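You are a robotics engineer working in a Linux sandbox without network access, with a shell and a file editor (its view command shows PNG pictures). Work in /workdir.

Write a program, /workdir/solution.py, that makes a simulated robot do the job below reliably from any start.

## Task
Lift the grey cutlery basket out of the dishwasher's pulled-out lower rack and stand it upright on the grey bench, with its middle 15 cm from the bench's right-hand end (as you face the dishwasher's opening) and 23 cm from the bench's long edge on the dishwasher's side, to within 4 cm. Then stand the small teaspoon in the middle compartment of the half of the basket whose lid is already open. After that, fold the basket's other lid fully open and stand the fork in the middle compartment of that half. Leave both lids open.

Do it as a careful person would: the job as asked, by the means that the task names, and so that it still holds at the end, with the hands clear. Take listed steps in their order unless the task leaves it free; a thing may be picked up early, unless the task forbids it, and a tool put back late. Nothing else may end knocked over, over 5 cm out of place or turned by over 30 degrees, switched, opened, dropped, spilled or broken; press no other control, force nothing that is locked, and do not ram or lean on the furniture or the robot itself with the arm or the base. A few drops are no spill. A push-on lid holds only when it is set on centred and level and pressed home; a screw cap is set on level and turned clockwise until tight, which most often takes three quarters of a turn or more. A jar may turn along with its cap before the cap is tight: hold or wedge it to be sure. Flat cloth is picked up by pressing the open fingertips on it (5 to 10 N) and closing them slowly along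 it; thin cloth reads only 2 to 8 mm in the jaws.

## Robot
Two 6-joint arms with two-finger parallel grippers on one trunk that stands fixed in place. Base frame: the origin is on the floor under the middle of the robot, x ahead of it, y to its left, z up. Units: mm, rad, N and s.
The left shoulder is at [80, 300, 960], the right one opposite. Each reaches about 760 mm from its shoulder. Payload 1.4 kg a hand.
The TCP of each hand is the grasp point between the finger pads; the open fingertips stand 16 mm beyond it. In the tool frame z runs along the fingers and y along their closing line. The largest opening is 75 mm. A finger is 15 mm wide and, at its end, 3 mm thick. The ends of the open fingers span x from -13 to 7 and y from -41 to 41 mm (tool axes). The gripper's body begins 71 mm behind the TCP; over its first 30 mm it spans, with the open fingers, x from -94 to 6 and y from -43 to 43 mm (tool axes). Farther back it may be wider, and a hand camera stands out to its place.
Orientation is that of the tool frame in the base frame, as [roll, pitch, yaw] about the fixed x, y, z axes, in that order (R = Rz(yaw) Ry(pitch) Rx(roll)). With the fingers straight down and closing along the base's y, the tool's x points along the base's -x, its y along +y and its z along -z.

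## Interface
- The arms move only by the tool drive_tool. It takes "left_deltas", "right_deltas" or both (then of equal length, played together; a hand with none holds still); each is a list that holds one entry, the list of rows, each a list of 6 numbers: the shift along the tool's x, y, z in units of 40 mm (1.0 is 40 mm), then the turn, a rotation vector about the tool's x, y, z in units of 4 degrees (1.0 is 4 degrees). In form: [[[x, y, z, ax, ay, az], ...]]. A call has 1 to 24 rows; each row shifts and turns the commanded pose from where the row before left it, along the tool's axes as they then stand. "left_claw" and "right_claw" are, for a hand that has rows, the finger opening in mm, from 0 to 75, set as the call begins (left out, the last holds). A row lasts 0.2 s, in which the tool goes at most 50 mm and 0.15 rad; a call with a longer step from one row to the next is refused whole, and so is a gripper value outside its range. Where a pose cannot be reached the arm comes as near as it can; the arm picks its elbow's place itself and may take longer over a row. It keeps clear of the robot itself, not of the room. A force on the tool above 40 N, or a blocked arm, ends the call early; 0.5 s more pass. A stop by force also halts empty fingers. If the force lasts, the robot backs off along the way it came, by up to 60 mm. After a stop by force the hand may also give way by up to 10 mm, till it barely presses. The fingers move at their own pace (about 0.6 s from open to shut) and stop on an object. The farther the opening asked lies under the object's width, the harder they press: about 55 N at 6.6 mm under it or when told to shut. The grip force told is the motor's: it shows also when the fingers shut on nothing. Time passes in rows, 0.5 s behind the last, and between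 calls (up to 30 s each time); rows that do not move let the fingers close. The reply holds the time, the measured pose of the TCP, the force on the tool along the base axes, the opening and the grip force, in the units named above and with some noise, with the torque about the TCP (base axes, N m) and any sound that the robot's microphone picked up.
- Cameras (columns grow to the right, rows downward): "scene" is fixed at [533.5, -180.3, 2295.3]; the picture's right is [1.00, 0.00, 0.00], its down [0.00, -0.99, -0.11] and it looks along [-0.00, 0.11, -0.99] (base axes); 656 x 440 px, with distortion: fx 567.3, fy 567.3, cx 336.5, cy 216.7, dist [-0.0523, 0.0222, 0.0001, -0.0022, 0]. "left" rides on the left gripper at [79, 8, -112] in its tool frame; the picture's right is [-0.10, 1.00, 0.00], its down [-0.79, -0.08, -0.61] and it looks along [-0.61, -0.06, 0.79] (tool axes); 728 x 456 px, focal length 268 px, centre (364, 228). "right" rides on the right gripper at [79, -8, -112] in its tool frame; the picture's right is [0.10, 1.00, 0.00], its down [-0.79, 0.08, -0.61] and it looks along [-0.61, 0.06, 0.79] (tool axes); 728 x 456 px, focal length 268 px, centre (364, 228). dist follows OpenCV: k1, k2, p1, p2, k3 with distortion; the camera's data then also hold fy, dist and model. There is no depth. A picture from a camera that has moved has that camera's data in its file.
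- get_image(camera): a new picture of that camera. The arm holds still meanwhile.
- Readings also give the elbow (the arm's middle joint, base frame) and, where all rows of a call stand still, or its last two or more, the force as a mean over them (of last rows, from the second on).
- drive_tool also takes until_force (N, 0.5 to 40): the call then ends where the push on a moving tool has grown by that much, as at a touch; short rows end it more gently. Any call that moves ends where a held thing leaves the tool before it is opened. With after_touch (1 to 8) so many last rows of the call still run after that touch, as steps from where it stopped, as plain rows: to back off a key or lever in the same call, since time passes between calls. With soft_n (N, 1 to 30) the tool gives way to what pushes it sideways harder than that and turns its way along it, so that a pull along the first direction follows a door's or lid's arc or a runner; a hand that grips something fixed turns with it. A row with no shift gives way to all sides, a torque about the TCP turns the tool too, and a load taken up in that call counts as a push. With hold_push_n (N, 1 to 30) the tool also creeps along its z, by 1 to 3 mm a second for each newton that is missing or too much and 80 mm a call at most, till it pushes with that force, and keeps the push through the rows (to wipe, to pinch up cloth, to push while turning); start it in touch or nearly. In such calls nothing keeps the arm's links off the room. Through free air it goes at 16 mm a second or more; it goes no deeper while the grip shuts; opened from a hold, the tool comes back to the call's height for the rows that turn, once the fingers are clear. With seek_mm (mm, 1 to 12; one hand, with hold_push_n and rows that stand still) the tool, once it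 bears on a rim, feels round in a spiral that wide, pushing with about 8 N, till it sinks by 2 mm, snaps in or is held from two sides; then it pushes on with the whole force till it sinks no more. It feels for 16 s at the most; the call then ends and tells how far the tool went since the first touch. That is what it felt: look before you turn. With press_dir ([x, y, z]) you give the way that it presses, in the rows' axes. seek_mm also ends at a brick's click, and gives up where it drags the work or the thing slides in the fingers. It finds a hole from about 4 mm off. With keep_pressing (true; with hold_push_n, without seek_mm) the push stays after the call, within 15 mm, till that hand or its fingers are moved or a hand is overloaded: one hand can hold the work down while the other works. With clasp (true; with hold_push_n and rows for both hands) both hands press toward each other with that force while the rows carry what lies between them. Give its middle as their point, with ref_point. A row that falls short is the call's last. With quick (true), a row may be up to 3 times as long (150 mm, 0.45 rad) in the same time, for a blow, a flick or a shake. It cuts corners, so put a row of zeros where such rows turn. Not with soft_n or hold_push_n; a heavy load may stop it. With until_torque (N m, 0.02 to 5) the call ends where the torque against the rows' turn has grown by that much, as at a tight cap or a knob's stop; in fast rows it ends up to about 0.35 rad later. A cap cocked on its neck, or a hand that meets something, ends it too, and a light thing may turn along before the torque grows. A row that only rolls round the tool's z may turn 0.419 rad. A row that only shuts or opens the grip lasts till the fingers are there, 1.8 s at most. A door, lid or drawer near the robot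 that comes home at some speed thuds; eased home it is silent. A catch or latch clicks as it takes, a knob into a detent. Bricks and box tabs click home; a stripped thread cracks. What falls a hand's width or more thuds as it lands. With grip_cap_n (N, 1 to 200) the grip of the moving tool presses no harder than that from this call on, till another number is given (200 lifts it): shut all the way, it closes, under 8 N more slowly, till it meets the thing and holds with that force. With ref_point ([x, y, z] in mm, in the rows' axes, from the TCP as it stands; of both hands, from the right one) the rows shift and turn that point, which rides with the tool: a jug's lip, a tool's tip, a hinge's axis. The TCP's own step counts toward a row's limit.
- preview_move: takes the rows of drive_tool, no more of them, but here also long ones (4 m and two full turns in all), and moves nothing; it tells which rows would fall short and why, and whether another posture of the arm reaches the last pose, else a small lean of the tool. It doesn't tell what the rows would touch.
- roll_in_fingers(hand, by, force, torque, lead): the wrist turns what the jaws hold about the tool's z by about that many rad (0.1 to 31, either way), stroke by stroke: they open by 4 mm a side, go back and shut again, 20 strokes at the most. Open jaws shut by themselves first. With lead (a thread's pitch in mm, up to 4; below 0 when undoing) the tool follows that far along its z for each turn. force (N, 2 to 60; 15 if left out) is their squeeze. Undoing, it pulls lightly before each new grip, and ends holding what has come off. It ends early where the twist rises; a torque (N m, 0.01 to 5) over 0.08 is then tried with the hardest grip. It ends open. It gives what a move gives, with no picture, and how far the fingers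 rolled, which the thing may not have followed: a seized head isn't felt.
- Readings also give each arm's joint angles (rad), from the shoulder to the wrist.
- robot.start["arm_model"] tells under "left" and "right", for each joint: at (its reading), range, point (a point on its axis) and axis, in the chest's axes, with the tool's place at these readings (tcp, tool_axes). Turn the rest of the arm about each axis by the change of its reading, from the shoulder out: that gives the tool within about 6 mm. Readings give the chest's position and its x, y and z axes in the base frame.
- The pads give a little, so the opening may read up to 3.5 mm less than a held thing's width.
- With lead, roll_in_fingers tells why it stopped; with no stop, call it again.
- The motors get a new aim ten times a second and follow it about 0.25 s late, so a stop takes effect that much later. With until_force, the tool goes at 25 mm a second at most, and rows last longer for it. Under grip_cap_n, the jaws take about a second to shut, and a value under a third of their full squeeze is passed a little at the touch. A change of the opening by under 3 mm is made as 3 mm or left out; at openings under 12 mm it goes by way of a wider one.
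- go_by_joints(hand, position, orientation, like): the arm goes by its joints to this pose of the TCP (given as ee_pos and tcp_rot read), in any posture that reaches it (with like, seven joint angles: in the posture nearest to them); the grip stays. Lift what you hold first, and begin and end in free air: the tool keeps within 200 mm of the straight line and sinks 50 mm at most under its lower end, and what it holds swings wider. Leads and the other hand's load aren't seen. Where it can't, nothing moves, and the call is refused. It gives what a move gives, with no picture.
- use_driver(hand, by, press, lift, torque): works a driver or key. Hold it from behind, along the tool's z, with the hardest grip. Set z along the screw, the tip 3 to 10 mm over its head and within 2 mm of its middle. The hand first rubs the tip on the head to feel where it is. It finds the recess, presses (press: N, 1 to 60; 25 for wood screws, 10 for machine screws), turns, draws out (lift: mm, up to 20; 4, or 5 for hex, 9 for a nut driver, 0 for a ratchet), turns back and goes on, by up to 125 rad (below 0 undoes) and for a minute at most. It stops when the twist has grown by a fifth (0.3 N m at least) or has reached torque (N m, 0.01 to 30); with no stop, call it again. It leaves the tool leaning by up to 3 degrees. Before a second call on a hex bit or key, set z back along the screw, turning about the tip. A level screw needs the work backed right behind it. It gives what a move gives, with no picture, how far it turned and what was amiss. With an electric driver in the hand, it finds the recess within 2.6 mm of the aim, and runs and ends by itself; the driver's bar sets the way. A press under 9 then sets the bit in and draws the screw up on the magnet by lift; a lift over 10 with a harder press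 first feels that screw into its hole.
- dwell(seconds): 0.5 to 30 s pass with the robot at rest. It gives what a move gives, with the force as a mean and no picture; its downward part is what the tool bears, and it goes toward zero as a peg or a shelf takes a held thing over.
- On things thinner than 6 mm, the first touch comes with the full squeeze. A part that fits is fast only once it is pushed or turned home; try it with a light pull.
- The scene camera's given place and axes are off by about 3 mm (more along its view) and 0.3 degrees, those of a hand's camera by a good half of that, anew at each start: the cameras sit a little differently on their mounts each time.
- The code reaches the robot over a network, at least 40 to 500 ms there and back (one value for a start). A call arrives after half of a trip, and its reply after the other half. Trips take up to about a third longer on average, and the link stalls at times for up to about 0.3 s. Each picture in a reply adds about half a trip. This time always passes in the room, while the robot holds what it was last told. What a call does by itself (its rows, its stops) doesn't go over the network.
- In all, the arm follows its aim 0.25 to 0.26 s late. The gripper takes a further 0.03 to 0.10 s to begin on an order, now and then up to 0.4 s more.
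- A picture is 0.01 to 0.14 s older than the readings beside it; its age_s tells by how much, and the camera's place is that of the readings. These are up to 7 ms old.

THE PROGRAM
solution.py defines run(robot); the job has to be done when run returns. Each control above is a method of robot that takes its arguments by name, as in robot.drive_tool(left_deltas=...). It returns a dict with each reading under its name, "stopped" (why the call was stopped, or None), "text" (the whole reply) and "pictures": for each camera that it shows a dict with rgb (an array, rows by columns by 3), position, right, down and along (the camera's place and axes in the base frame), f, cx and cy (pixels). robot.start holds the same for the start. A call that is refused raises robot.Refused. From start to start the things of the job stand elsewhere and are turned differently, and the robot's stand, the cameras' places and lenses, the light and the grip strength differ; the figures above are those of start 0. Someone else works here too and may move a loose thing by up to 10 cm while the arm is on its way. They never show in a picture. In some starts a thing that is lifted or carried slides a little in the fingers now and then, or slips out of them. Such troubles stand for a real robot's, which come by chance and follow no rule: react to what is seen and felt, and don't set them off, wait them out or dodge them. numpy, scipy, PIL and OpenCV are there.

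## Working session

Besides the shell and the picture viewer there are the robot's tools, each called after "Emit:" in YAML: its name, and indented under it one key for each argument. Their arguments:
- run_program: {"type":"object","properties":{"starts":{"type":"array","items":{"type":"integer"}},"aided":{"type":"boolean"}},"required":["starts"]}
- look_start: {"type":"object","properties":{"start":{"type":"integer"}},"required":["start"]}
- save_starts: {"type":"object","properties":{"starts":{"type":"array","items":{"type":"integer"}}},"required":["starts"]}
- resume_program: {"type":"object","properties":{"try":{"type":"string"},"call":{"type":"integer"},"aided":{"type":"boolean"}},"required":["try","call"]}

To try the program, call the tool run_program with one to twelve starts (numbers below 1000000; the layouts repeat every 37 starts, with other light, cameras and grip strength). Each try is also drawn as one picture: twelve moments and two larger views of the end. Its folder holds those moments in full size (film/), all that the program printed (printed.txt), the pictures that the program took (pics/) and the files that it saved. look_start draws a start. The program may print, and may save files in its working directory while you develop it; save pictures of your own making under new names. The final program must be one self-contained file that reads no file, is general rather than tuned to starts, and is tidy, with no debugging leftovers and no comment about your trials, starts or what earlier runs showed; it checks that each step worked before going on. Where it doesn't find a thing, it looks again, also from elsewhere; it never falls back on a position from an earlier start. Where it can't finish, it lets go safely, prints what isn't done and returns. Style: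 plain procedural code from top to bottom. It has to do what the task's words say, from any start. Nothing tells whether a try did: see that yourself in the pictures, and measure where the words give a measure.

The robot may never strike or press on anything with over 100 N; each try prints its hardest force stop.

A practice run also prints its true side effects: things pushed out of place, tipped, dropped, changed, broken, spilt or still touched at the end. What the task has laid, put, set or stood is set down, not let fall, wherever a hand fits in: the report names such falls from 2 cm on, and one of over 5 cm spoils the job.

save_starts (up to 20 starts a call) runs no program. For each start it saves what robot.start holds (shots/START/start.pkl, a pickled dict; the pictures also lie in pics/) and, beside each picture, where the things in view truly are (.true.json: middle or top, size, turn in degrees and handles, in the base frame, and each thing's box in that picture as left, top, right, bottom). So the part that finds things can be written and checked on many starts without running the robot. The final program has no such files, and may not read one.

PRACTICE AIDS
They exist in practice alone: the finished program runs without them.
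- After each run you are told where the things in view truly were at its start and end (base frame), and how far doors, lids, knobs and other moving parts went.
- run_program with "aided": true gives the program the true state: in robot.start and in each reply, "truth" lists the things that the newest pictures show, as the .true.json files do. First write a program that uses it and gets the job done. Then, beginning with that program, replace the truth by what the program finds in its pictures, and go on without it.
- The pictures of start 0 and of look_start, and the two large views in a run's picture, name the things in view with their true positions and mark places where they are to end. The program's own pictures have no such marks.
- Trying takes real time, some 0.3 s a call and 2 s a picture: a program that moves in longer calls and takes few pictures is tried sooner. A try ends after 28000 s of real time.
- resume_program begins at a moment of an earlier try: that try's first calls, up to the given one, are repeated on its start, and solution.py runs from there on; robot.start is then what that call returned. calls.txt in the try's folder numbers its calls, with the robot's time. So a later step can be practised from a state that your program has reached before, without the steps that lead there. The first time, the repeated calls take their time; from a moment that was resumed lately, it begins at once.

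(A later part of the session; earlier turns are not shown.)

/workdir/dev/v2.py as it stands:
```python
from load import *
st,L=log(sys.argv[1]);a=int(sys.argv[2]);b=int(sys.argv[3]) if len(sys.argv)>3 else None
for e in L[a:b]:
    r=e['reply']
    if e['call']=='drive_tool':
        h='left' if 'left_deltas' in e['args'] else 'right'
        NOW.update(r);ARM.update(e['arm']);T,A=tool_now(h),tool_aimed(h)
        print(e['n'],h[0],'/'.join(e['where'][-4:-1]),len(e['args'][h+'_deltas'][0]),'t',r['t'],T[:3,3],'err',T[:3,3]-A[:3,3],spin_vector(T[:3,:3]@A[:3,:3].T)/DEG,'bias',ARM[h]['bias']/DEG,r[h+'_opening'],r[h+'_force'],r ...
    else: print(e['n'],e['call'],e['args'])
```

```bash
cd /workdir && python3 dev/v2.py 11 36 | cut -c1-210; python3 dev/v1.py 11 5: 0.8
```

```text
37 get_image {'camera': 'scene'}
38 l measure_basket/look_from/travel 24 t 64.6 [357.7 105.5 900.1] err [-1.3  2.8  7.2] [ 1.9 -3.8 -1. ] bias [0. 0. 0. 0. 0. 0.] 75.0 [0.4, 0.5, 2.4]  
39 l measure_basket/look_from/travel 1 t 65.4 [357.1 103.7 891.4] err [-1.9  1.  -1.6] [ 0.4  0.5 -0.1] bias [0. 0. 0. 0. 0. 0.] 75.0 [-1.6, 0.3, 3.1]  
40 get_image {'camera': 'left'}
41 l look_from_above/park/travel 24 t 72.0 [ 227.6  283.4 1059. ] err [ 16.8 -16.5 -11. ] [-6.3  3.9  0.8] bias [0. 0. 0. 0. 0. 0.] 75.0 [-0.2, -2.4, -4.0]  
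42 l look_from_above/park/travel 1 t 72.8 [ 211.7  299.5 1066.6] err [ 0.9 -0.4 -3.4] [-0.1  0.4  0. ] bias [0. 0. 0. 0. 0. 0.] 75.0 [-0.4, -3.7, -4.3]  
43 get_image {'camera': 'scene'}
44 l find_piece/look_from/travel 18 t 83.8 [434.9 192.3 888.1] err [ 0.4  0.3 -0.5] [-0.1 -0.1  0. ] bias [0. 0. 0. 0. 0. 0.] 75.0 [-2.6, 1.3, 1.5]  
45 get_image {'camera': 'left'}
46 l lay_ready/park/travel 19 t 90.0 [ 211.6  299.6 1069.7] err [ 1.5 -0.5 -0.7] [ 0.1 -0.4 -0.2] bias [0. 0. 0. 0. 0. 0.] 75.0 [0.4, -3.9, 3.5]  
47 l lay_ready/pick_up/travel 18 t 94.8 [498.2 260.9 799.3] err [-0.2 -0.2  1.9] [-0.4  0.1  0.1] bias [0. 0. 0. 0. 0. 0.] 75.0 [-9.0, 0.2, 1.5]  
48 get_image {'camera': 'left'}
49 l lay_ready/pick_up/glide 2 t 97.9 [506.7 256.7 772.1] err [0.2 0.  2.9] [-0.5 -0.2  0.2] bias [0. 0. 0. 0. 0. 0.] 44.9 [-10.6, 0.4, 2.3]  
50 l lay_ready/pick_up/glide 3 t 99.0 [507.9 255.1 739.4] err [ 1.4 -1.5  3.1] [-0.3 -0.3  0. ] bias [0. 0. 0. 0. 0. 0.] 44.9 [-2.3, 0.3, 2.5]  
51 l pick_up/glide/settle 1 t 99.8 [506.3 258.  736.1] err [-0.2  1.3 -0.2] [ 0.1 -0.3 -0. ] bias [-0.1  0.3  0.1 -0.2  0.2 -0.1] 44.9 [-0.7, -0.2, 1.9]  
52 get_image {'camera': 'left'}
53 l pick_up/sink_to_touch/glide 1 t 100.8 [506.4 258.4 735.6] err [0.1 1.1 3.6] [ 0.1 -0.4 -0.1] bias [-0.1  0.3  0.1 -0.2  0.2 -0.1] 44.9 [-2.0, -0.9, 2.9]  
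54 l pick_up/sink_to_touch/glide 1 t 101.5 [506.4 258.3 735.6] err [0.1 1.  7.6] [ 0.1 -0.4 -0.1] bias [-0.1  0.3  0.1 -0.2  0.2 -0.1] 44.9 [-0.7, 0.2, 4.8]  
55 l lay_ready/pick_up/set_claw 3 t 103.1 [509.6 257.6 735.2] err [3.2 0.3 7.2] [-0.2 -0.8 -0. ] bias [-0.1  0.3  0.1 -0.2  0.2 -0.1] 6.9 [-1.5, 0.1, 5.0]  
56 l lay_ready/pick_up/glide 7 t 105.1 [504.4 258.4 799.6] err [-2.   1.1 -8.4] [ 0.2  0.9 -0.2] bias [-0.1  0.3  0.1 -0.2  0.2 -0.1] 6.9 [4.9, 0.6, -3.5]  
57 l pick_up/glide/settle 1 t 105.9 [503.8 257.8 804.3] err [-2.5  0.5 -3.7] [0.1 0.9 0.2] bias [-0.  -0.8  0.2 -0.   0.1  0.1] 6.9 [1.5, 0.1, -1.0]  
58 l pick_up/glide/settle 1 t 106.7 [507.4 258.3 809.4] err [1.1 1.  1.4] [ 0.1 -0.4 -0.2] bias [ 0.  -1.3  0.3 -0.4  0.  -0. ] 6.9 [7.6, 0.1, -1.9]  
59 l pick_up/glide/settle 1 t 107.5 [507.1 257.  809.7] err [ 0.7 -0.3  1.7] [-0.1 -0.4 -0. ] bias [ 0.1 -1.1  0.3 -0.2 -0.   0.3] 6.9 [3.6, 0.3, 0.6]  
60 get_image {'camera': 'left'}
61 l lay_ready/lay_down/travel 6 t 109.3 [475.6 280.  787.5] err [ 1.2 -2.9  1.5] [-0.2 -0.4  0. ] bias [ 0.1 -1.1  0.3 -0.2 -0.   0.3] 6.9 [7.3, -0.8, -2.3]  
62 l lay_down/travel/settle 1 t 110.1 [473.9 282.9 786.8] err [-0.6  0.1  0.8] [ 0.   0.1 -0.1] bias [-0.2 -0.8  0.2 -0.   0.2 -0. ] 6.9 [-4.7, -2.0, -0.1]  
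63 l lay_ready/lay_down/glide 4 t 111.5 [477.3 283.4 747. ] err [2.9 0.5 6. ] [ 0.1 -0.7  0. ] bias [-0.2 -0.8  0.2 -0.   0.2 -0. ] 6.9 [-2.9, 0.3, 2.1]  
64 l lay_down/glide/settle 1 t 112.3 [474.7 282.7 742.6] err [ 0.3 -0.2  1.6] [ 0.  -0.2  0.1] bias [-0.2 -0.1  0.2 -0.2  0.1 -0. ] 6.9 [0.4, -0.3, 0.4]  
65 l lay_down/sink_to_touch/glide 1 t 113.1 [474.5 282.7 739.1] err [ 0.  -0.2  2.1] [ 0.  -0.2  0.1] bias [-0.2 -0.1  0.2 -0.2  0.1 -0. ] 6.9 [-1.8, -0.5, 3.1]  
66 l lay_down/sink_to_touch/glide 1 t 113.8 [474.2 282.9 733.9] err [-0.2  0.   0.9] [ 0.  -0.2  0.1] bias [-0.2 -0.1  0.2 -0.2  0.1 -0. ] 6.9 [-0.3, 0.2, 2.3]  
67 l lay_down/sink_to_touch/glide 1 t 114.6 [474.2 282.5 733.5] err [-0.2 -0.4  4.5] [ 0.  -0.2 -0.1] bias [-0.2 -0.1  0.2 -0.2  0.1 -0. ] 6.9 [-4.9, 0.5, 5.2]  
68 l lay_down/sink_to_touch/glide 1 t 115.4 [474.4 282.6 733.5] err [-0.1 -0.3  8.5] [ 0.  -0.2  0.1] bias [-0.2 -0.1  0.2 -0.2  0.1 -0. ] 6.9 [-6.8, -0.5, 7.3]  
69 l lay_down/let_go/set_claw 3 t 116.8 [461.8 280.5 734.4] err [-12.5  -2.1   0.9] [-0.7  3.1 -0.4] bias [0. 0. 0. 0. 0. 0.] 39.3 [-4.4, 0.1, 8.9]  
70 l lay_ready/lay_down/glide 5 t 118.4 [469.7 281.2 786.6] err [ -4.7  -1.4 -16.9] [-0.6  1.4 -0.4] bias [0. 0. 0. 0. 0. 0.] 39.8 [-0.2, 0.0, -1.8]  
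71 l stand_piece/pick_up/travel 5 t 120.0 [467.7 310.8 787.7] err [ -1.8   0.5 -11.1] [ 0.2  0.2 -0.2] bias [0. 0. 0. 0. 0. 0.] 74.8 [-1.9, -0.4, 1.8]  
72 l pick_up/travel/settle 1 t 120.7 [466.4 309.9 791.3] err [-3.1 -0.4 -7.5] [-0.6  1.4 -0.1] bias [ 0.  -1.2 -0.5  1.4 -0.2  0.3] 74.8 [-2.1, -2.3, -1.5]  
73 l pick_up/travel/settle 1 t 121.5 [471.4 310.5 800.1] err [1.9 0.2 1.3] [ 0.2 -0.5  0.2] bias [ 0.1 -2.5  0.1  0.8 -0.2  0.5] 74.8 [5.1, 1.8, -1.5]  
74 get_image {'camera': 'left'}
5 18 scene [] B [ 696.2 -232.9  839.2] 163.1 [ 1.8 85. ] 
6 37 scene ['look_from_above'] B [328.1 -32.9 710.1] -103.1 [ 1.8 85. ] 
7 40 left ['look_from', 'look'] B [335.9 -35.  712.3] -103.4 [ 1.8 88.8] [-0.2 -4.4  5.4 -7.6 -0.7 -1.9]
8 43 scene ['look_from_above'] B [335.9 -35.  712.3] -103.4 [ 1.8 88.8] 
9 45 left ['look_from', 'look'] B [335.9 -35.  712.3] -103.4 [ 1.8 88.8] [-0.5 -4.2  5.2 -7.2 -1.  -2.1]
10 48 left ['pick_up', 'look'] B [335.9 -35.  712.3] -103.4 [ 1.8 88.8] [-0.5 -4.2  5.2 -7.3 -1.1 -2.3]
11 52 left ['pick_up', 'look'] B [335.9 -35.  712.3] -103.4 [ 1.8 88.8] [-0.5 -4.1  5.1 -7.1 -0.9 -2.2]
12 60 left ['pick_up', 'look'] B [335.9 -35.  712.3] -103.4 [ 1.8 88.8] [-0.5 -4.1  5.1 -7.1 -0.9 -2.2]
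13 74 left ['look'] B [335.9 -35.  712.3] -103.4 [ 1.8 88.8] [-0.5 -4.1  5.1 -7.1 -0.9 -2.2]
```

View /workdir/view/a.png

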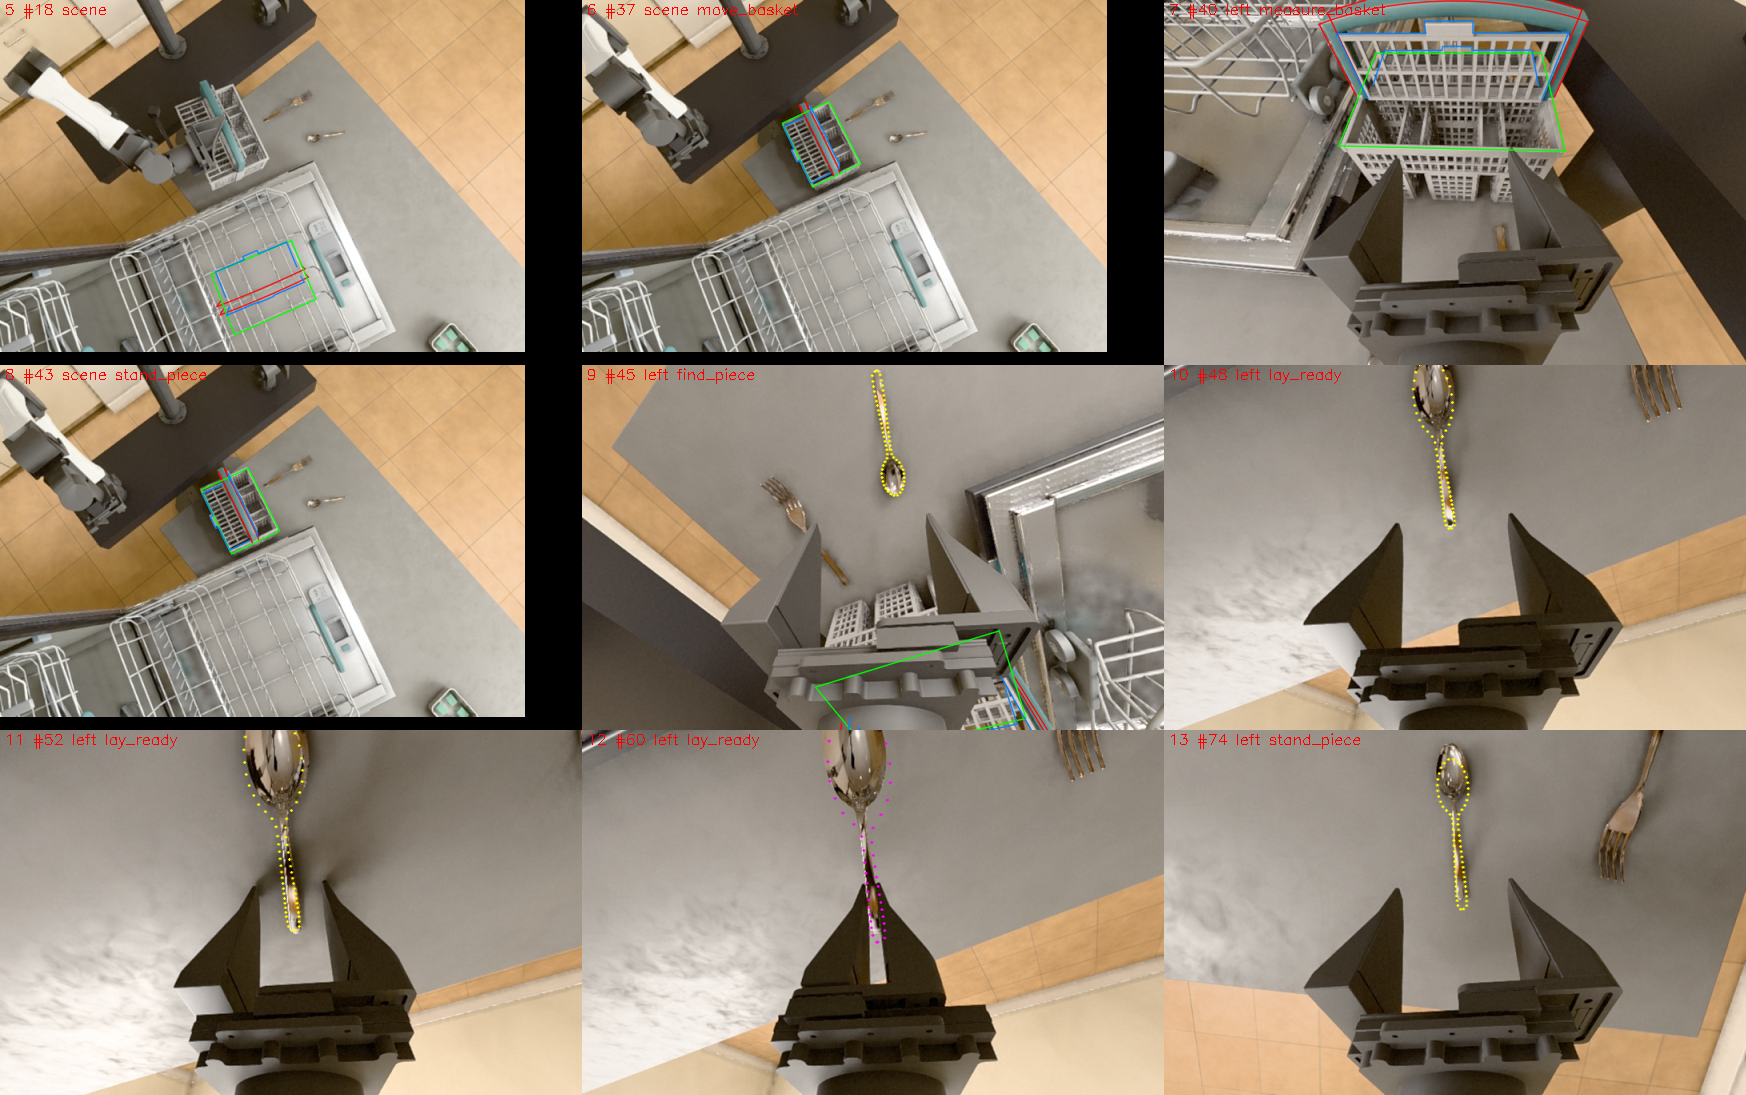

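```bash
cd /workdir; wc -l parts/*; cat parts/00_head* parts/10_geometry*
```

```text
   48 parts/00_head.py
   98 parts/10_geometry.py
  244 parts/20_vision.py
   84 parts/25_cutlery.py
  134 parts/30_planning.py
  123 parts/40_motion.py
  135 parts/45_looking.py
  119 parts/50_basket.py
   35 parts/55_lids.py
  156 parts/60_cutlery.py
   18 parts/90_run.py
 1194 total
"""Moves the cutlery basket from the dishwasher to the bench and stands the teaspoon and the fork in it.

Lengths are in mm, angles in rad, and a pose is a 4 x 4 matrix in the robot's base frame.
"""
import cv2
import numpy as np
from numpy.linalg import inv, norm
from scipy.optimize import least_squares
from scipy.spatial.transform import Rotation

DEG = np.pi / 180

# The robot.
SIDE = {'left': -1, 'right': 1}
UPPER_ARM, FOREARM, WRIST_LINK, HAND_LINK = 264, np.array([245., 0, 60]), 74, np.array([44, 0, 166.3])
JOINT_LOW = np.array([-2.583, -1.536, 0.035, -1.536, 0.035, -2.059])
JOINT_HIGH = np.array([3.019, 2.059, 3.054, 1.536, 3.107, 2.059])
FRICTION = np.array([0.12, 0.33, 0.3, 0.22, 0.24, 0.27]) * DEG
FINGERTIP = np.array([-3., 0, 16])
OFFSET_SPREAD = np.array([0.6, 3, 4, 5, 2, 3]) * DEG
PARKED = np.array([0, -45, 112, 78, 90, 0]) * DEG
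AT_WORK = np.array([0, 28, 103, 49, 90, 0]) * DEG

# The furniture.
BENCH_TOP, BENCH_WIDTH = 710, 730
RACK_FLOOR, RACK_GRIP_HEIGHT = 837, 1020

# The basket, in its own frame: origin under its middle, y along its handle.
BAR_MIDDLE, BAR_BOW, POST = 213.3, 13.5, 106.5
HINGE, LID_WIDTH, TAB_END, LID_OPEN = (12, 128), 70, 79, 86 * DEG

# The cutlery as it lies, from the handle's end to the head: place along it, half width, height of its edge.
CUTLERY = {
    'teaspoon': np.array([[-70, 2, 4], [-67, 4.5, 3], [-56, 5.2, 2], [-40, 4.5, 4], [-10, 3.2, 10], [12, 2.3, 13], [20, 2.8, 11],
                          [24, 6, 10], [30, 11, 9], [38, 13.8, 9], [46, 14.5, 9], [55, 13, 9], [63, 9.5, 9], [68, 5, 9], [70, 1, 9]]),
    'fork': np.array([[-97.5, 2.5, 5], [-94, 6, 4], [-80, 6.5, 2], [-50, 5.3, 5], [-20, 3.3, 11], [5, 2.3, 14], [15, 3, 13],
                      [25, 7.5, 9], [35, 11, 5], [45, 12.5, 3], [60, 12.3, 3], [80, 11.5, 10], [97.5, 10.5, 21]]),
}
END_GRIP = {'teaspoon': 22, 'fork': 42}

NO_LOAD = np.zeros((0, 4))
NOW, ARM, WORLD = {}, {}, {}  # the newest readings, each arm's state, and what is known of the room


class Setback(Exception):
    """A step did not go as it should."""


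# ---------------------------------------------------------------- geometry and kinematics

def turn(axis, angle):
    """Rotation matrices about the x, y or z axis (0, 1, 2), for one angle or many."""
    c, s = np.cos(angle), np.sin(angle)
    i, j = (axis + 1) % 3, (axis + 2) % 3
    rot = np.zeros(np.shape(angle) + (3, 3))
    rot[..., axis, axis] = 1
    rot[..., i, i], rot[..., i, j], rot[..., j, i], rot[..., j, j] = c, -s, s, c
    return rot


def spin(vector):
    return Rotation.from_rotvec(vector).as_matrix()


def spin_vector(rot):
    return Rotation.from_matrix(rot).as_rotvec()


def unit(v):
    return v / norm(v, axis=-1, keepdims=True)


def heading(v):
    return np.arctan2(v[1], v[0])


def pose_of(position, rot=np.eye(3)):
    pose = np.zeros(np.broadcast_shapes(np.shape(position)[:-1], rot.shape[:-2]) + (4, 4))
    pose[..., :3, :3], pose[..., :3, 3], pose[..., 3, 3] = rot, position, 1
    return pose


def upright(position, yaw):
    return pose_of(position, turn(2, yaw))


def shifted(pose, shift):
    """The pose moved along the base axes."""
    return pose_of(pose[..., :3, 3] + shift, pose[..., :3, :3])


def apply(pose, points):
    return np.asarray(points, float) @ pose[:3, :3].T + pose[:3, 3]


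def pointing(yaw, pitch, roll=0.0):
    """Tool axes with the fingers along yaw and pitched down; at no roll the camera is underneath."""
    return turn(2, yaw) @ turn(1, pitch + np.pi / 2) @ turn(2, roll)


def between(start, end, step=25.0, turn_step=0.07):
    """Poses along the straight way from start to end, the end included."""
    twist = spin_vector(end[:3, :3] @ start[:3, :3].T)
    shift = end[:3, 3] - start[:3, 3]
    count = int(max(norm(shift) / step, norm(twist) / turn_step)) + 1
    part = np.arange(1, count + 1)[:, None] / count
    return pose_of(start[:3, 3] + part * shift, spin(part * twist) @ start[:3, :3])


def links(hand, q):
    """Tool pose, and the shoulder, elbow, wrist and hand joints, for joint angles of shape (..., 6)."""
    side = SIDE[hand]
    swing = turn(2, side * q[..., 0])
    shoulder = [60, -300 * side, 960] + swing @ [20, 0, 0]
    elbow = shoulder + swing @ turn(1, q[..., 1]) @ [0, 0, UPPER_ARM]
    wrist = elbow + swing @ turn(1, q[..., 1] + q[..., 2] - np.pi / 2) @ FOREARM
    bend = swing @ turn(1, q[..., 1] + q[..., 2] + q[..., 3] - np.pi / 2)
    knuckle = wrist + bend @ [WRIST_LINK, 0, 0]
    rot = bend @ turn(2, side * (np.pi / 2 - q[..., 4])) @ turn(0, side * q[..., 5]) @ turn(1, np.pi / 2)
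    return pose_of(knuckle + rot @ HAND_LINK, rot), shoulder, elbow, wrist, knuckle, bend[..., 2]


def tool_at(hand, q):
    return links(hand, q)[0]


def joints_for(hand, pose):
    """Joint angles for tool poses of shape (..., 4, 4); NaN where the arm is too short."""
    side = SIDE[hand]
    x, y, z = np.moveaxis(pose[..., :3, 3] - pose[..., :3, :3] @ HAND_LINK - [60, -300 * side, 960], -1, 0)
    swing = np.arctan2(y, x)
    rot = turn(2, -swing) @ pose[..., :3, :3] @ turn(1, -np.pi / 2)
    yaw = np.arcsin(np.clip(rot[..., 1, 0], -1, 1))
    pitch = np.arctan2(-rot[..., 2, 0], rot[..., 0, 0])
    rest = turn(2, -yaw) @ turn(1, -pitch) @ rot
    out, up = np.hypot(x, y) - 20 - WRIST_LINK * np.cos(pitch), z + WRIST_LINK * np.sin(pitch)
    lower = norm(FOREARM)
    cos = (out ** 2 + up ** 2 - UPPER_ARM ** 2 - lower ** 2) / (2 * UPPER_ARM * lower)
    fold = np.arccos(np.where(np.abs(cos) <= 1, cos, np.nan))
    lift = np.arctan2(out, up) - np.arctan2(lower * np.sin(fold), UPPER_ARM + lower * np.cos(fold))
    elbow = fold + np.arctan2(FOREARM[2], FOREARM[0])
    wrist = (pitch - lift - elbow + 1.5 * np.pi) % (2 * np.pi) - np.pi
    roll = np.arctan2(rest[..., 2, 1], rest[..., 1, 1])
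    return np.stack([side * swing, lift, elbow, wrist, np.pi / 2 - side * yaw, side * roll], -1)
```

```bash
cd /workdir; cat parts/20_vision* parts/25_cutlery*
```

```text
# ---------------------------------------------------------------- pictures

def camera_of(reply, name):
    """A picture with its lens and its pose, whose axes are the picture's right, down and along.

    Its light is the logarithm of its colours, and NaN where the hand hides the room.
    """
    picture = reply['pictures'][name]
    rgb, axes = np.asarray(picture['rgb'], np.float32), np.array([picture['right'], picture['down'], picture['along']]).T
    lens = np.array([[picture['f'], 0, picture['cx']], [0, picture.get('fy', picture['f']), picture['cy']], [0, 0, 1]])
    return {'name': name, 'rgb': rgb, 'light': np.log(cv2.GaussianBlur(rgb, (0, 0), 0.6) + 8), 'lens': lens,
            'dist': np.array(picture.get('dist', np.zeros(5)), float), 'pose': pose_of(picture['position'], spin(spin_vector(axes)))}


def project(cam, points):
    local = apply(inv(cam['pose']), points)
    x, y = np.moveaxis(np.clip(local[..., :2] / np.maximum(local[..., 2:], 1e-3), -3, 3), -1, 0)
    k1, k2, p1, p2, k3 = cam['dist']
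    r2 = x * x + y * y
    gain = 1 + r2 * (k1 + r2 * (k2 + r2 * k3))
    bent = [x * gain + 2 * p1 * x * y + p2 * (r2 + 2 * x * x), y * gain + 2 * p2 * x * y + p1 * (r2 + 2 * y * y)]
    return np.stack(bent, -1) * np.diag(cam['lens'])[:2] + cam['lens'][:2, 2]


def rays(cam, pixels):
    flat = cv2.undistortPoints(np.asarray(pixels, float).reshape(-1, 1, 2), cam['lens'], cam['dist'])[:, 0]
    return unit(np.c_[flat, np.ones(len(flat))]) @ cam['pose'][:3, :3].T


def on_level(cam, pixels, height):
    way, eye = rays(cam, pixels), cam['pose'][:3, 3]
    return eye + way * (height - eye[2]) / way[:, 2:]


def sample(image, pixels):
    """The image at a two-dimensional array of pixel places; NaN outside it."""
    return cv2.remap(image, pixels.astype(np.float32), None, cv2.INTER_LINEAR,
                     borderMode=cv2.BORDER_CONSTANT, borderValue=(np.nan,) * 4)


def hide_hand(cam, tool, opening):
    """Marks the part of a hand camera's picture that shows the hand itself."""
    finger = np.array([[7, -2, 18], [7, 6, 18], [-10, -2, 18], [8, 26, -48], [8, 30, -72], [8, -2, -72], [-95, -2, -55]]) + [0, opening / 2, 0]
    body = [(x, y, z) for x in (-95, 10) for y in (-48, 48) for z in (-65, -150)]
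    for part in (finger, finger * [1, -1, 1], body):
        cv2.fillConvexPoly(cam['light'], cv2.convexHull(np.int32(project(cam, apply(tool, part)))), (np.nan,) * 3)


def in_view(cam, pixels):
    return np.isfinite(sample(cam['light'], pixels[None])[0, :, 0])


def edge_misfit(cam):
    """A function that tells how far each straight edge in the picture is from running in given directions."""
    grey = np.uint8(255 * (cam['rgb'].mean(2) / 255) ** 0.7)
    ends = cv2.createLineSegmentDetector().detect(grey)[0][:, 0]
    length = norm(ends[:, :2] - ends[:, 2:], axis=1)
    useful = (length > 18) & in_view(cam, (ends[:, :2] + ends[:, 2:]) / 2)
    ends, length = ends[useful], length[useful]
    first, second = rays(cam, ends[:, :2]), rays(cam, ends[:, 2:])
    normal, middle = unit(np.cross(first, second)), unit(first + second)

    def misfit(directions):
        error = directions @ normal.T / np.sqrt(np.maximum(1 - (directions @ middle.T) ** 2, 0.01))
        return np.take_along_axis(error, np.abs(error).argmin(-2)[..., None, :], -2)[..., 0, :]
    return misfit, length


def level_directions(cam):
    """Yaws in a quarter turn, and how much straight edge runs along or across each."""
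    misfit, length = edge_misfit(cam)
    yaws = np.arange(0, 90, 0.1) * DEG
    return yaws, np.exp(-(misfit(turn(2, -yaws)[:, :2]) / 0.015) ** 2) @ length


def camera_twist(cam, yaws):
    """The small rotation that squares the picture with the room's edges, and its covariance."""
    misfit, length = edge_misfit(cam)
    room = np.vstack([turn(2, -yaw)[:2] for yaw in yaws] + [[0, 0, 1]])
    tries = np.mgrid[-9:10, -9:10, -9:10].reshape(3, -1).T * DEG
    support = np.concatenate([np.exp(-(misfit(room @ spin(part)) / 0.015) ** 2) @ length for part in np.array_split(tries, 20)])
    fit = least_squares(lambda twist: misfit(room @ spin(twist)) * np.sqrt(length) / 0.04, tries[support.argmax()], loss='cauchy')
    return fit.x, inv(fit.jac.T @ fit.jac + np.eye(3))


# ---------------------------------------------------------------- finding the basket and the furniture

def teal_patches(cam):
    """The outlines of the teal things in the picture, as arrays of pixel places."""
    red, green, blue = cv2.split(cv2.GaussianBlur(cam['rgb'], (0, 0), 0.7))
    teal = (np.minimum(green, 1.3 * blue) - red) / (green + red + 16)
    teal = (teal - np.percentile(teal[teal < 0.08], 75)) * (blue < 1.4 * green)
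    level = np.maximum(0.06, 0.4 * cv2.dilate(teal, np.ones((5, 5))))
    fine = np.uint8(cv2.resize(teal - level, None, fx=2, fy=2) > 0)
    outlines = cv2.findContours(fine, cv2.RETR_EXTERNAL, cv2.CHAIN_APPROX_NONE)[0]
    return [outline[:, 0] / 2 - 0.25 for outline in outlines if cv2.contourArea(outline) > 60]


def handle_distance(points):
    """Signed distance from points in the basket's frame to its arched handle."""
    x, y, z = np.abs(points[..., 0]), np.abs(points[..., 1]), points[..., 2]
    arch = np.abs(np.maximum(z - BAR_MIDDLE + BAR_BOW * (y / POST) ** 2, y - POST))
    across, through = x - 6.8, np.maximum(arch - 2.3, 131 - z)
    return np.hypot(np.maximum(across, 0), np.maximum(through, 0)) + np.minimum(np.maximum(across, through), 0) - 3.4


def nearest_to_handle(basket, eyes, ways):
    """For each ray, the point where it comes closest to the handle, in the basket's frame."""
    eyes, ways = apply(inv(basket), eyes)[:, None], (ways @ basket[:3, :3])[:, None]
    depth = np.sum(([0, 0, 180] - eyes) * ways, -1)
    for steps in (np.arange(-130, 131, 4), np.arange(-3, 3.1, 0.75)):
        points = eyes + (depth + steps)[..., None] * ways
        depth = depth + steps[handle_distance(points).argmin(1), None]
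    return (eyes + depth[..., None] * ways)[:, 0], depth[:, 0]


def outline_rays(cam, basket, within):
    """For the teal outlines near the handle: eye, ray, outward direction and angle per pixel, one row a point."""
    rows = [np.zeros((0, 10))]
    for outline in teal_patches(cam):
        outward = unit(np.roll(outline, -4, 0) - np.roll(outline, 4, 0) + 1e-6)[:, ::-1] * [-1, 1]
        chosen = np.flatnonzero(in_view(cam, outline + 2 * outward))[::1 + len(outline) // 400]
        if len(chosen) > 20:
            way = rays(cam, outline[chosen])
            eye, beside = np.tile(cam['pose'][:3, 3], (len(way), 1)), rays(cam, (outline + outward)[chosen]) - way
            near = handle_distance(nearest_to_handle(basket, eye, way)[0]) < within
            rows.append(np.c_[eye, way, unit(beside), norm(beside, axis=1)][near & (near.mean() > 0.3)])
    return np.vstack(rows)


def fit_basket(cams, basket, spread):
    """The basket's pose from the outline of its handle, or None.

    spread tells how far the guess may be off: along the basket's x, y and z, then about them.
    """
    rows = np.vstack([outline_rays(cam, basket, 2.5 * spread[0] + 10) for cam in cams])
    if len(rows) < 60:
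        return None
    bar, change = pose_of([0, 0, BAR_MIDDLE]), np.zeros(6)
    for loose in np.r_[np.geomspace(1.5 * spread[0], 0.3, 24), [0.3] * 6]:
        found = basket @ bar @ pose_of(change[:3], spin(change[3:])) @ inv(bar)
        points, depth = nearest_to_handle(found, rows[:, :3], rows[:, 3:6])
        error, pixel = handle_distance(points), np.abs(depth) * rows[:, 9]
        normal = handle_distance(points[:, None] + 0.3 * np.eye(3)) - handle_distance(points[:, None] - 0.3 * np.eye(3))
        way, outward = rows[:, 3:6] @ found[:3, :3], rows[:, 6:9] @ found[:3, :3]
        normal = unit(normal - way * np.sum(normal * way, 1, keepdims=True) + 1e-9)
        facing = np.sum(normal * outward, 1) > 0.6
        slope, scale = np.c_[normal, np.cross(points - bar[:3, 3], normal)], np.hypot(loose, 0.7 * pixel)
        weight = 0.2 * facing / (scale * (1 + (error / scale / 1.5) ** 2)) ** 2
        stiffness = slope.T @ (slope * weight[:, None]) + np.diag(1 / np.square(spread))
        change = change + np.linalg.solve(stiffness, slope.T @ (weight * error) - change / np.square(spread))
    close = facing & (np.abs(error) < 0.6 + pixel)
    return found if close.mean() > 0.45 and np.ptp(points[close, 1]) > 70 else None


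def hinge(basket, half, angle):
    """The frame of the lid of one half (+1 or -1): x runs from the hinge to the tab, z is the lid's upper face."""
    return basket @ upright([half * HINGE[0], 0, HINGE[1]], np.pi * (half < 0)) @ pose_of([0, 0, 0], turn(1, -angle))


def lid_angle(cam, basket, half):
    """The angle at which the grid of the lid fits the picture best, and how well it fits there."""
    ribs = [(x, y, 0, 0, 1) for x in (10, 24, 45, 58) for y in np.arange(-97.5, 98, 15)]
    bars = [(x, y, 0, 1, 0) for x in (35, LID_WIDTH - 1.5) for y in np.arange(-90, 91, 15)]
    grid = np.array(ribs + bars)
    across, along = 4.5 * grid[:, [3, 4, 2]], 4 * grid[:, [4, 3, 2]]
    shifts = np.mgrid[-3:3.1:1.5, -4:4.1:1.33, 0:1].reshape(3, -1).T[:, None]
    light = cam['light'].mean(2)
    fits = []
    for angle in np.arange(-2, 92, 0.75) * DEG:
        lid = hinge(basket, half, angle)
        middle, *round_it = (sample(light, project(cam, apply(lid, grid[:, :3] + shifts + step)))
                             for step in (0, across, -across, along, -along))
        change = np.tanh(np.abs(np.array(round_it) - middle) / 0.3)
        fits.append((np.nan_to_num(change[:2].min(0) - change[2:].mean(0)).mean(1).max(), angle))
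    return max(fits)[::-1]


def teal_bars(cam, height):
    """Middle, yaw and length of each slender teal thing, taken to lie at the given height."""
    bars = []
    for outline in teal_patches(cam):
        flat = np.float32(on_level(cam, outline, height)[:, :2])
        along = cv2.fitLine(flat, cv2.DIST_HUBER, 0, 0.01, 0.01)[:2, 0]
        lengthwise, crosswise = flat @ along, flat @ [-along[1], along[0]]
        if np.ptp(lengthwise) > 120:
            middle = turn(2, heading(along)) @ [(lengthwise.min() + lengthwise.max()) / 2, np.median(crosswise), height]
            bars.append((middle, heading(along), np.ptp(lengthwise)))
    return bars


def find_dishwasher(cam):
    """Poses of the rack's grip (y points the way the rack is pulled out) and of the basket behind it."""
    yaws, support = level_directions(cam)
    for grip, grip_yaw, grip_length in teal_bars(cam, RACK_GRIP_HEIGHT):
        for bar, bar_yaw, bar_length in teal_bars(cam, RACK_FLOOR + BAR_MIDDLE):
            if abs(np.cos(bar_yaw - grip_yaw)) > 0.5 or norm(grip - bar) > 300 or bar_length < grip_length + 15:
                continue
            off = (yaws - grip_yaw + np.pi / 4) % (np.pi / 2) - np.pi / 4
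            yaw = grip_yaw + off[np.argmax(support * (np.abs(off) < 5 * DEG))]
            yaw += np.pi * (turn(2, yaw)[:, 1] @ (grip - bar) < 0)
            across = bar_yaw + np.pi / 2
            across += np.pi * (turn(2, across)[:, 0] @ bar > 0)
            basket = fit_basket([cam], upright(bar - [0, 0, BAR_MIDDLE], across), [10, 10, 1, 0.01, 0.01, 0.1])
            if basket is not None:
                return upright(grip * [1, 1, 0], yaw), basket
    return None


def plan_view(cam, frame, xs, ys):
    """The picture laid flat on the frame's xy plane; rows run along ys and columns along xs."""
    x, y = np.meshgrid(xs, ys)
    return sample(cam['rgb'], project(cam, apply(frame, np.stack([x, y, 0 * x], -1))))


def find_bench(cam, washer):
    """Pose of the bench top's corner between its right-hand end and its edge on the dishwasher's side.

    x runs along that edge and y across the bench.
    """
    yaws, support = level_directions(cam)
    off = (yaws - heading(washer[:, 0]) + np.pi / 4) % (np.pi / 2) - np.pi / 4
    best, corner = 0, None
    for _ in range(2):
        peak = off[support.argmax()]
        support = support * (np.abs(off - peak) > 4 * DEG)
        frame = upright(washer[:3, 3] + [0, 0, BENCH_TOP], heading(washer[:, 0]) + peak)
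        xs, ys = np.arange(-1000, 600, 2.0), np.arange(-600, 900, 2.0)
        view = cv2.GaussianBlur(plan_view(cam, frame, xs, ys), (0, 0), 1)
        light = np.log(view.mean(2) + 4)
        tint = (view[..., 0] - view[..., 2]) / (view.sum(2) + 12)
        front = norm(np.stack(np.meshgrid(xs, ys - 350), -1), axis=2) < 110
        unlike = np.maximum(np.abs(tint - np.nanmedian(tint[front])) / 0.14, (np.nanmedian(light[front]) - light) / 1.8)
        grey = np.clip(1.5 - 2 * unlike, 0, 1)
        end = np.nansum(grey[:, 4:] - grey[:, :-4], 0)
        edge = np.nansum(grey[4:] - grey[:-4], 1)
        span = BENCH_WIDTH // 2
        edges = edge[:-span] - edge[span:]
        if min(end.max(), edges.max()) > max(best, 60):
            best = min(end.max(), edges.max())
            corner = frame @ pose_of([xs[end.argmax() + 2], ys[edges.argmax() + 2], 0])
    return corner


# ---------------------------------------------------------------- finding the cutlery

def outline_of(name):
    """Points all round a piece of cutlery, in its own frame, and their outward normals."""
    shape = CUTLERY[name]
    loop = np.vstack([shape, shape[::-1] * [1, -1, 1], shape[:1]])
    run = np.r_[0, np.cumsum(norm(np.diff(loop, axis=0), axis=1))]
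    places = np.arange(0, run[-1], 2.5)
    points, ahead = (np.stack([np.interp(places + more, run, column) for column in loop.T], 1) for more in (0, 0.1))
    return points, unit((ahead - points)[:, [1, 0, 2]] * [-1, 1, 0])


def outline_strength(cam, name, poses, width):
    """For each pose, how well the picture has an edge along both sides of the piece and a calm surface beyond."""
    points, normals = outline_of(name)
    seen = []
    for out in (-width, width, 3 * width):
        world = (points + out * normals) @ poses[:, :3, :3].transpose(0, 2, 1) + poses[:, None, :3, 3]
        seen.append(sample(cam['light'], project(cam, world)))
    step, beyond = (np.tanh(norm(a - b, axis=2) / 0.5) for a, b in zip(seen, seen[1:]))
    left, right = (np.nan_to_num(step - beyond)[:, side * points[:, 1] > 0].mean(1) for side in (1, -1))
    return (left + right) / 2 - 0.35 * np.abs(left - right)


def refine_piece(cam, name, pose, spread):
    """The pose near a guess at which the outline fits best, and its strength; spread is in the piece's axes."""
    pixel = norm(pose[:3, 3] - cam['pose'][:3, 3]) / cam['lens'][0, 0]
    random, middle, deviation = np.random.default_rng(0), np.zeros(6), np.diag(spread)
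    for width in np.geomspace(max(2.5, pixel), max(1.0, pixel), 9):
        tries = middle + random.normal(size=(400, 6)) @ deviation
        poses = pose @ pose_of(tries[:, :3], spin(tries[:, 3:]))
        strength = outline_strength(cam, name, poses, width)
        best = tries[np.argsort(0.002 * np.square(tries / spread).sum(1) - strength)[:30]]
        middle, deviation = best.mean(0), np.linalg.cholesky(np.cov(best.T) + np.diag(np.square(spread)) * 1e-4).T
    pose = pose @ pose_of(middle[:3], spin(middle[3:]))
    return pose, outline_strength(cam, name, pose[None], width)[0]


def bare_bench(cam, places):
    """Whether each place is on the bench top and not hidden from the camera by the robot, the dishwasher or the basket."""
    eye, local = cam['pose'][:3, 3], apply(inv(WORLD['bench']), places)[..., :2]
    bare = ((local > 2) & (local < [1600, BENCH_WIDTH - 2])).all(-1)
    inverses, sizes = obstacles(cam['name'], skip=('bench', 'basket', 'handle', *CUTLERY))
    body, size = box(WORLD['basket'], (-90, 90), (-120, 120), (0, 135))
    for inverse, size in zip([*inverses, inv(body)], [*sizes, size]):
        size, start, way = size + 8, apply(inverse, eye), (places[::3, ::3] - eye) @ inverse[:3, :3].T + 1e-6
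        enter, leave = np.sort([(-size - start) / way, (size - start) / way], 0)
        passes = np.maximum(enter.max(-1), 0) > np.minimum(leave.min(-1), 1)
        bare &= np.kron(passes, np.ones((3, 3), bool))[:len(places), :len(places)]
    return bare


def find_cutlery(cam, centre, reach, height_doubt):
    """(merit, name, pose) of what looks like a fork or a teaspoon within reach of a place, the likeliest first."""
    step = 2.0
    span = np.arange(-reach - 120, reach + 120, step)
    places = np.stack([*np.meshgrid(span + centre[0], span + centre[1]), np.full((len(span), len(span)), BENCH_TOP)], -1)
    view = sample(cam['light'], project(cam, places + [0, 0, 7]))
    known = np.isfinite(view).all(2) & bare_bench(cam, places)
    if not known.any():
        return []
    view[~known] = np.median(view[known], 0)
    ground = cv2.medianBlur(np.uint8(view * 45), 25) / 45
    odd = np.float32(np.tanh(norm(view - ground, axis=2) / 0.35) * known)
    allowed = known & (norm(places[..., :2] - centre[:2], axis=2) < reach)
    finds = []
    for name in CUTLERY:
        matches, tried = [], []
        for yaw in np.arange(0, 360, 4) * DEG:
            body = np.zeros((115, 115), np.uint8)
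            cv2.fillPoly(body, [np.int32(((outline_of(name)[0] @ turn(2, yaw).T)[:, :2] / step + 57) * 16)], 1, shift=4)
            ring = cv2.dilate(body, np.ones((11, 11))) - cv2.dilate(body, np.ones((3, 3)))
            score = cv2.filter2D(odd, -1, np.float32(body / body.sum() - 1.5 * ring / ring.sum())) * allowed
            matches.append((score.max(), places.reshape(-1, 3)[score.argmax()], yaw))
        for score, place, yaw in sorted(matches, key=lambda match: -match[0]):
            if len(tried) < 4 and score > 0.1 and all(norm(place - p) > 40 or np.cos(yaw - y) < 0.9 for p, y in tried):
                tried.append((place, yaw))
                pose, strength = refine_piece(cam, name, upright(place, yaw), [6, 2, height_doubt, 1e-3, 1e-3, 0.04])
                finds.append((strength * (1.15 if name == 'fork' else 1), name, pose))
    distinct = []
    for find in sorted(finds, key=lambda find: -find[0]):
        if all((np.abs(apply(inv(pose), find[2][:3, 3])[:2]) > [90, 20]).any() for _, _, pose in distinct):
            distinct.append(find)
    return distinct
```

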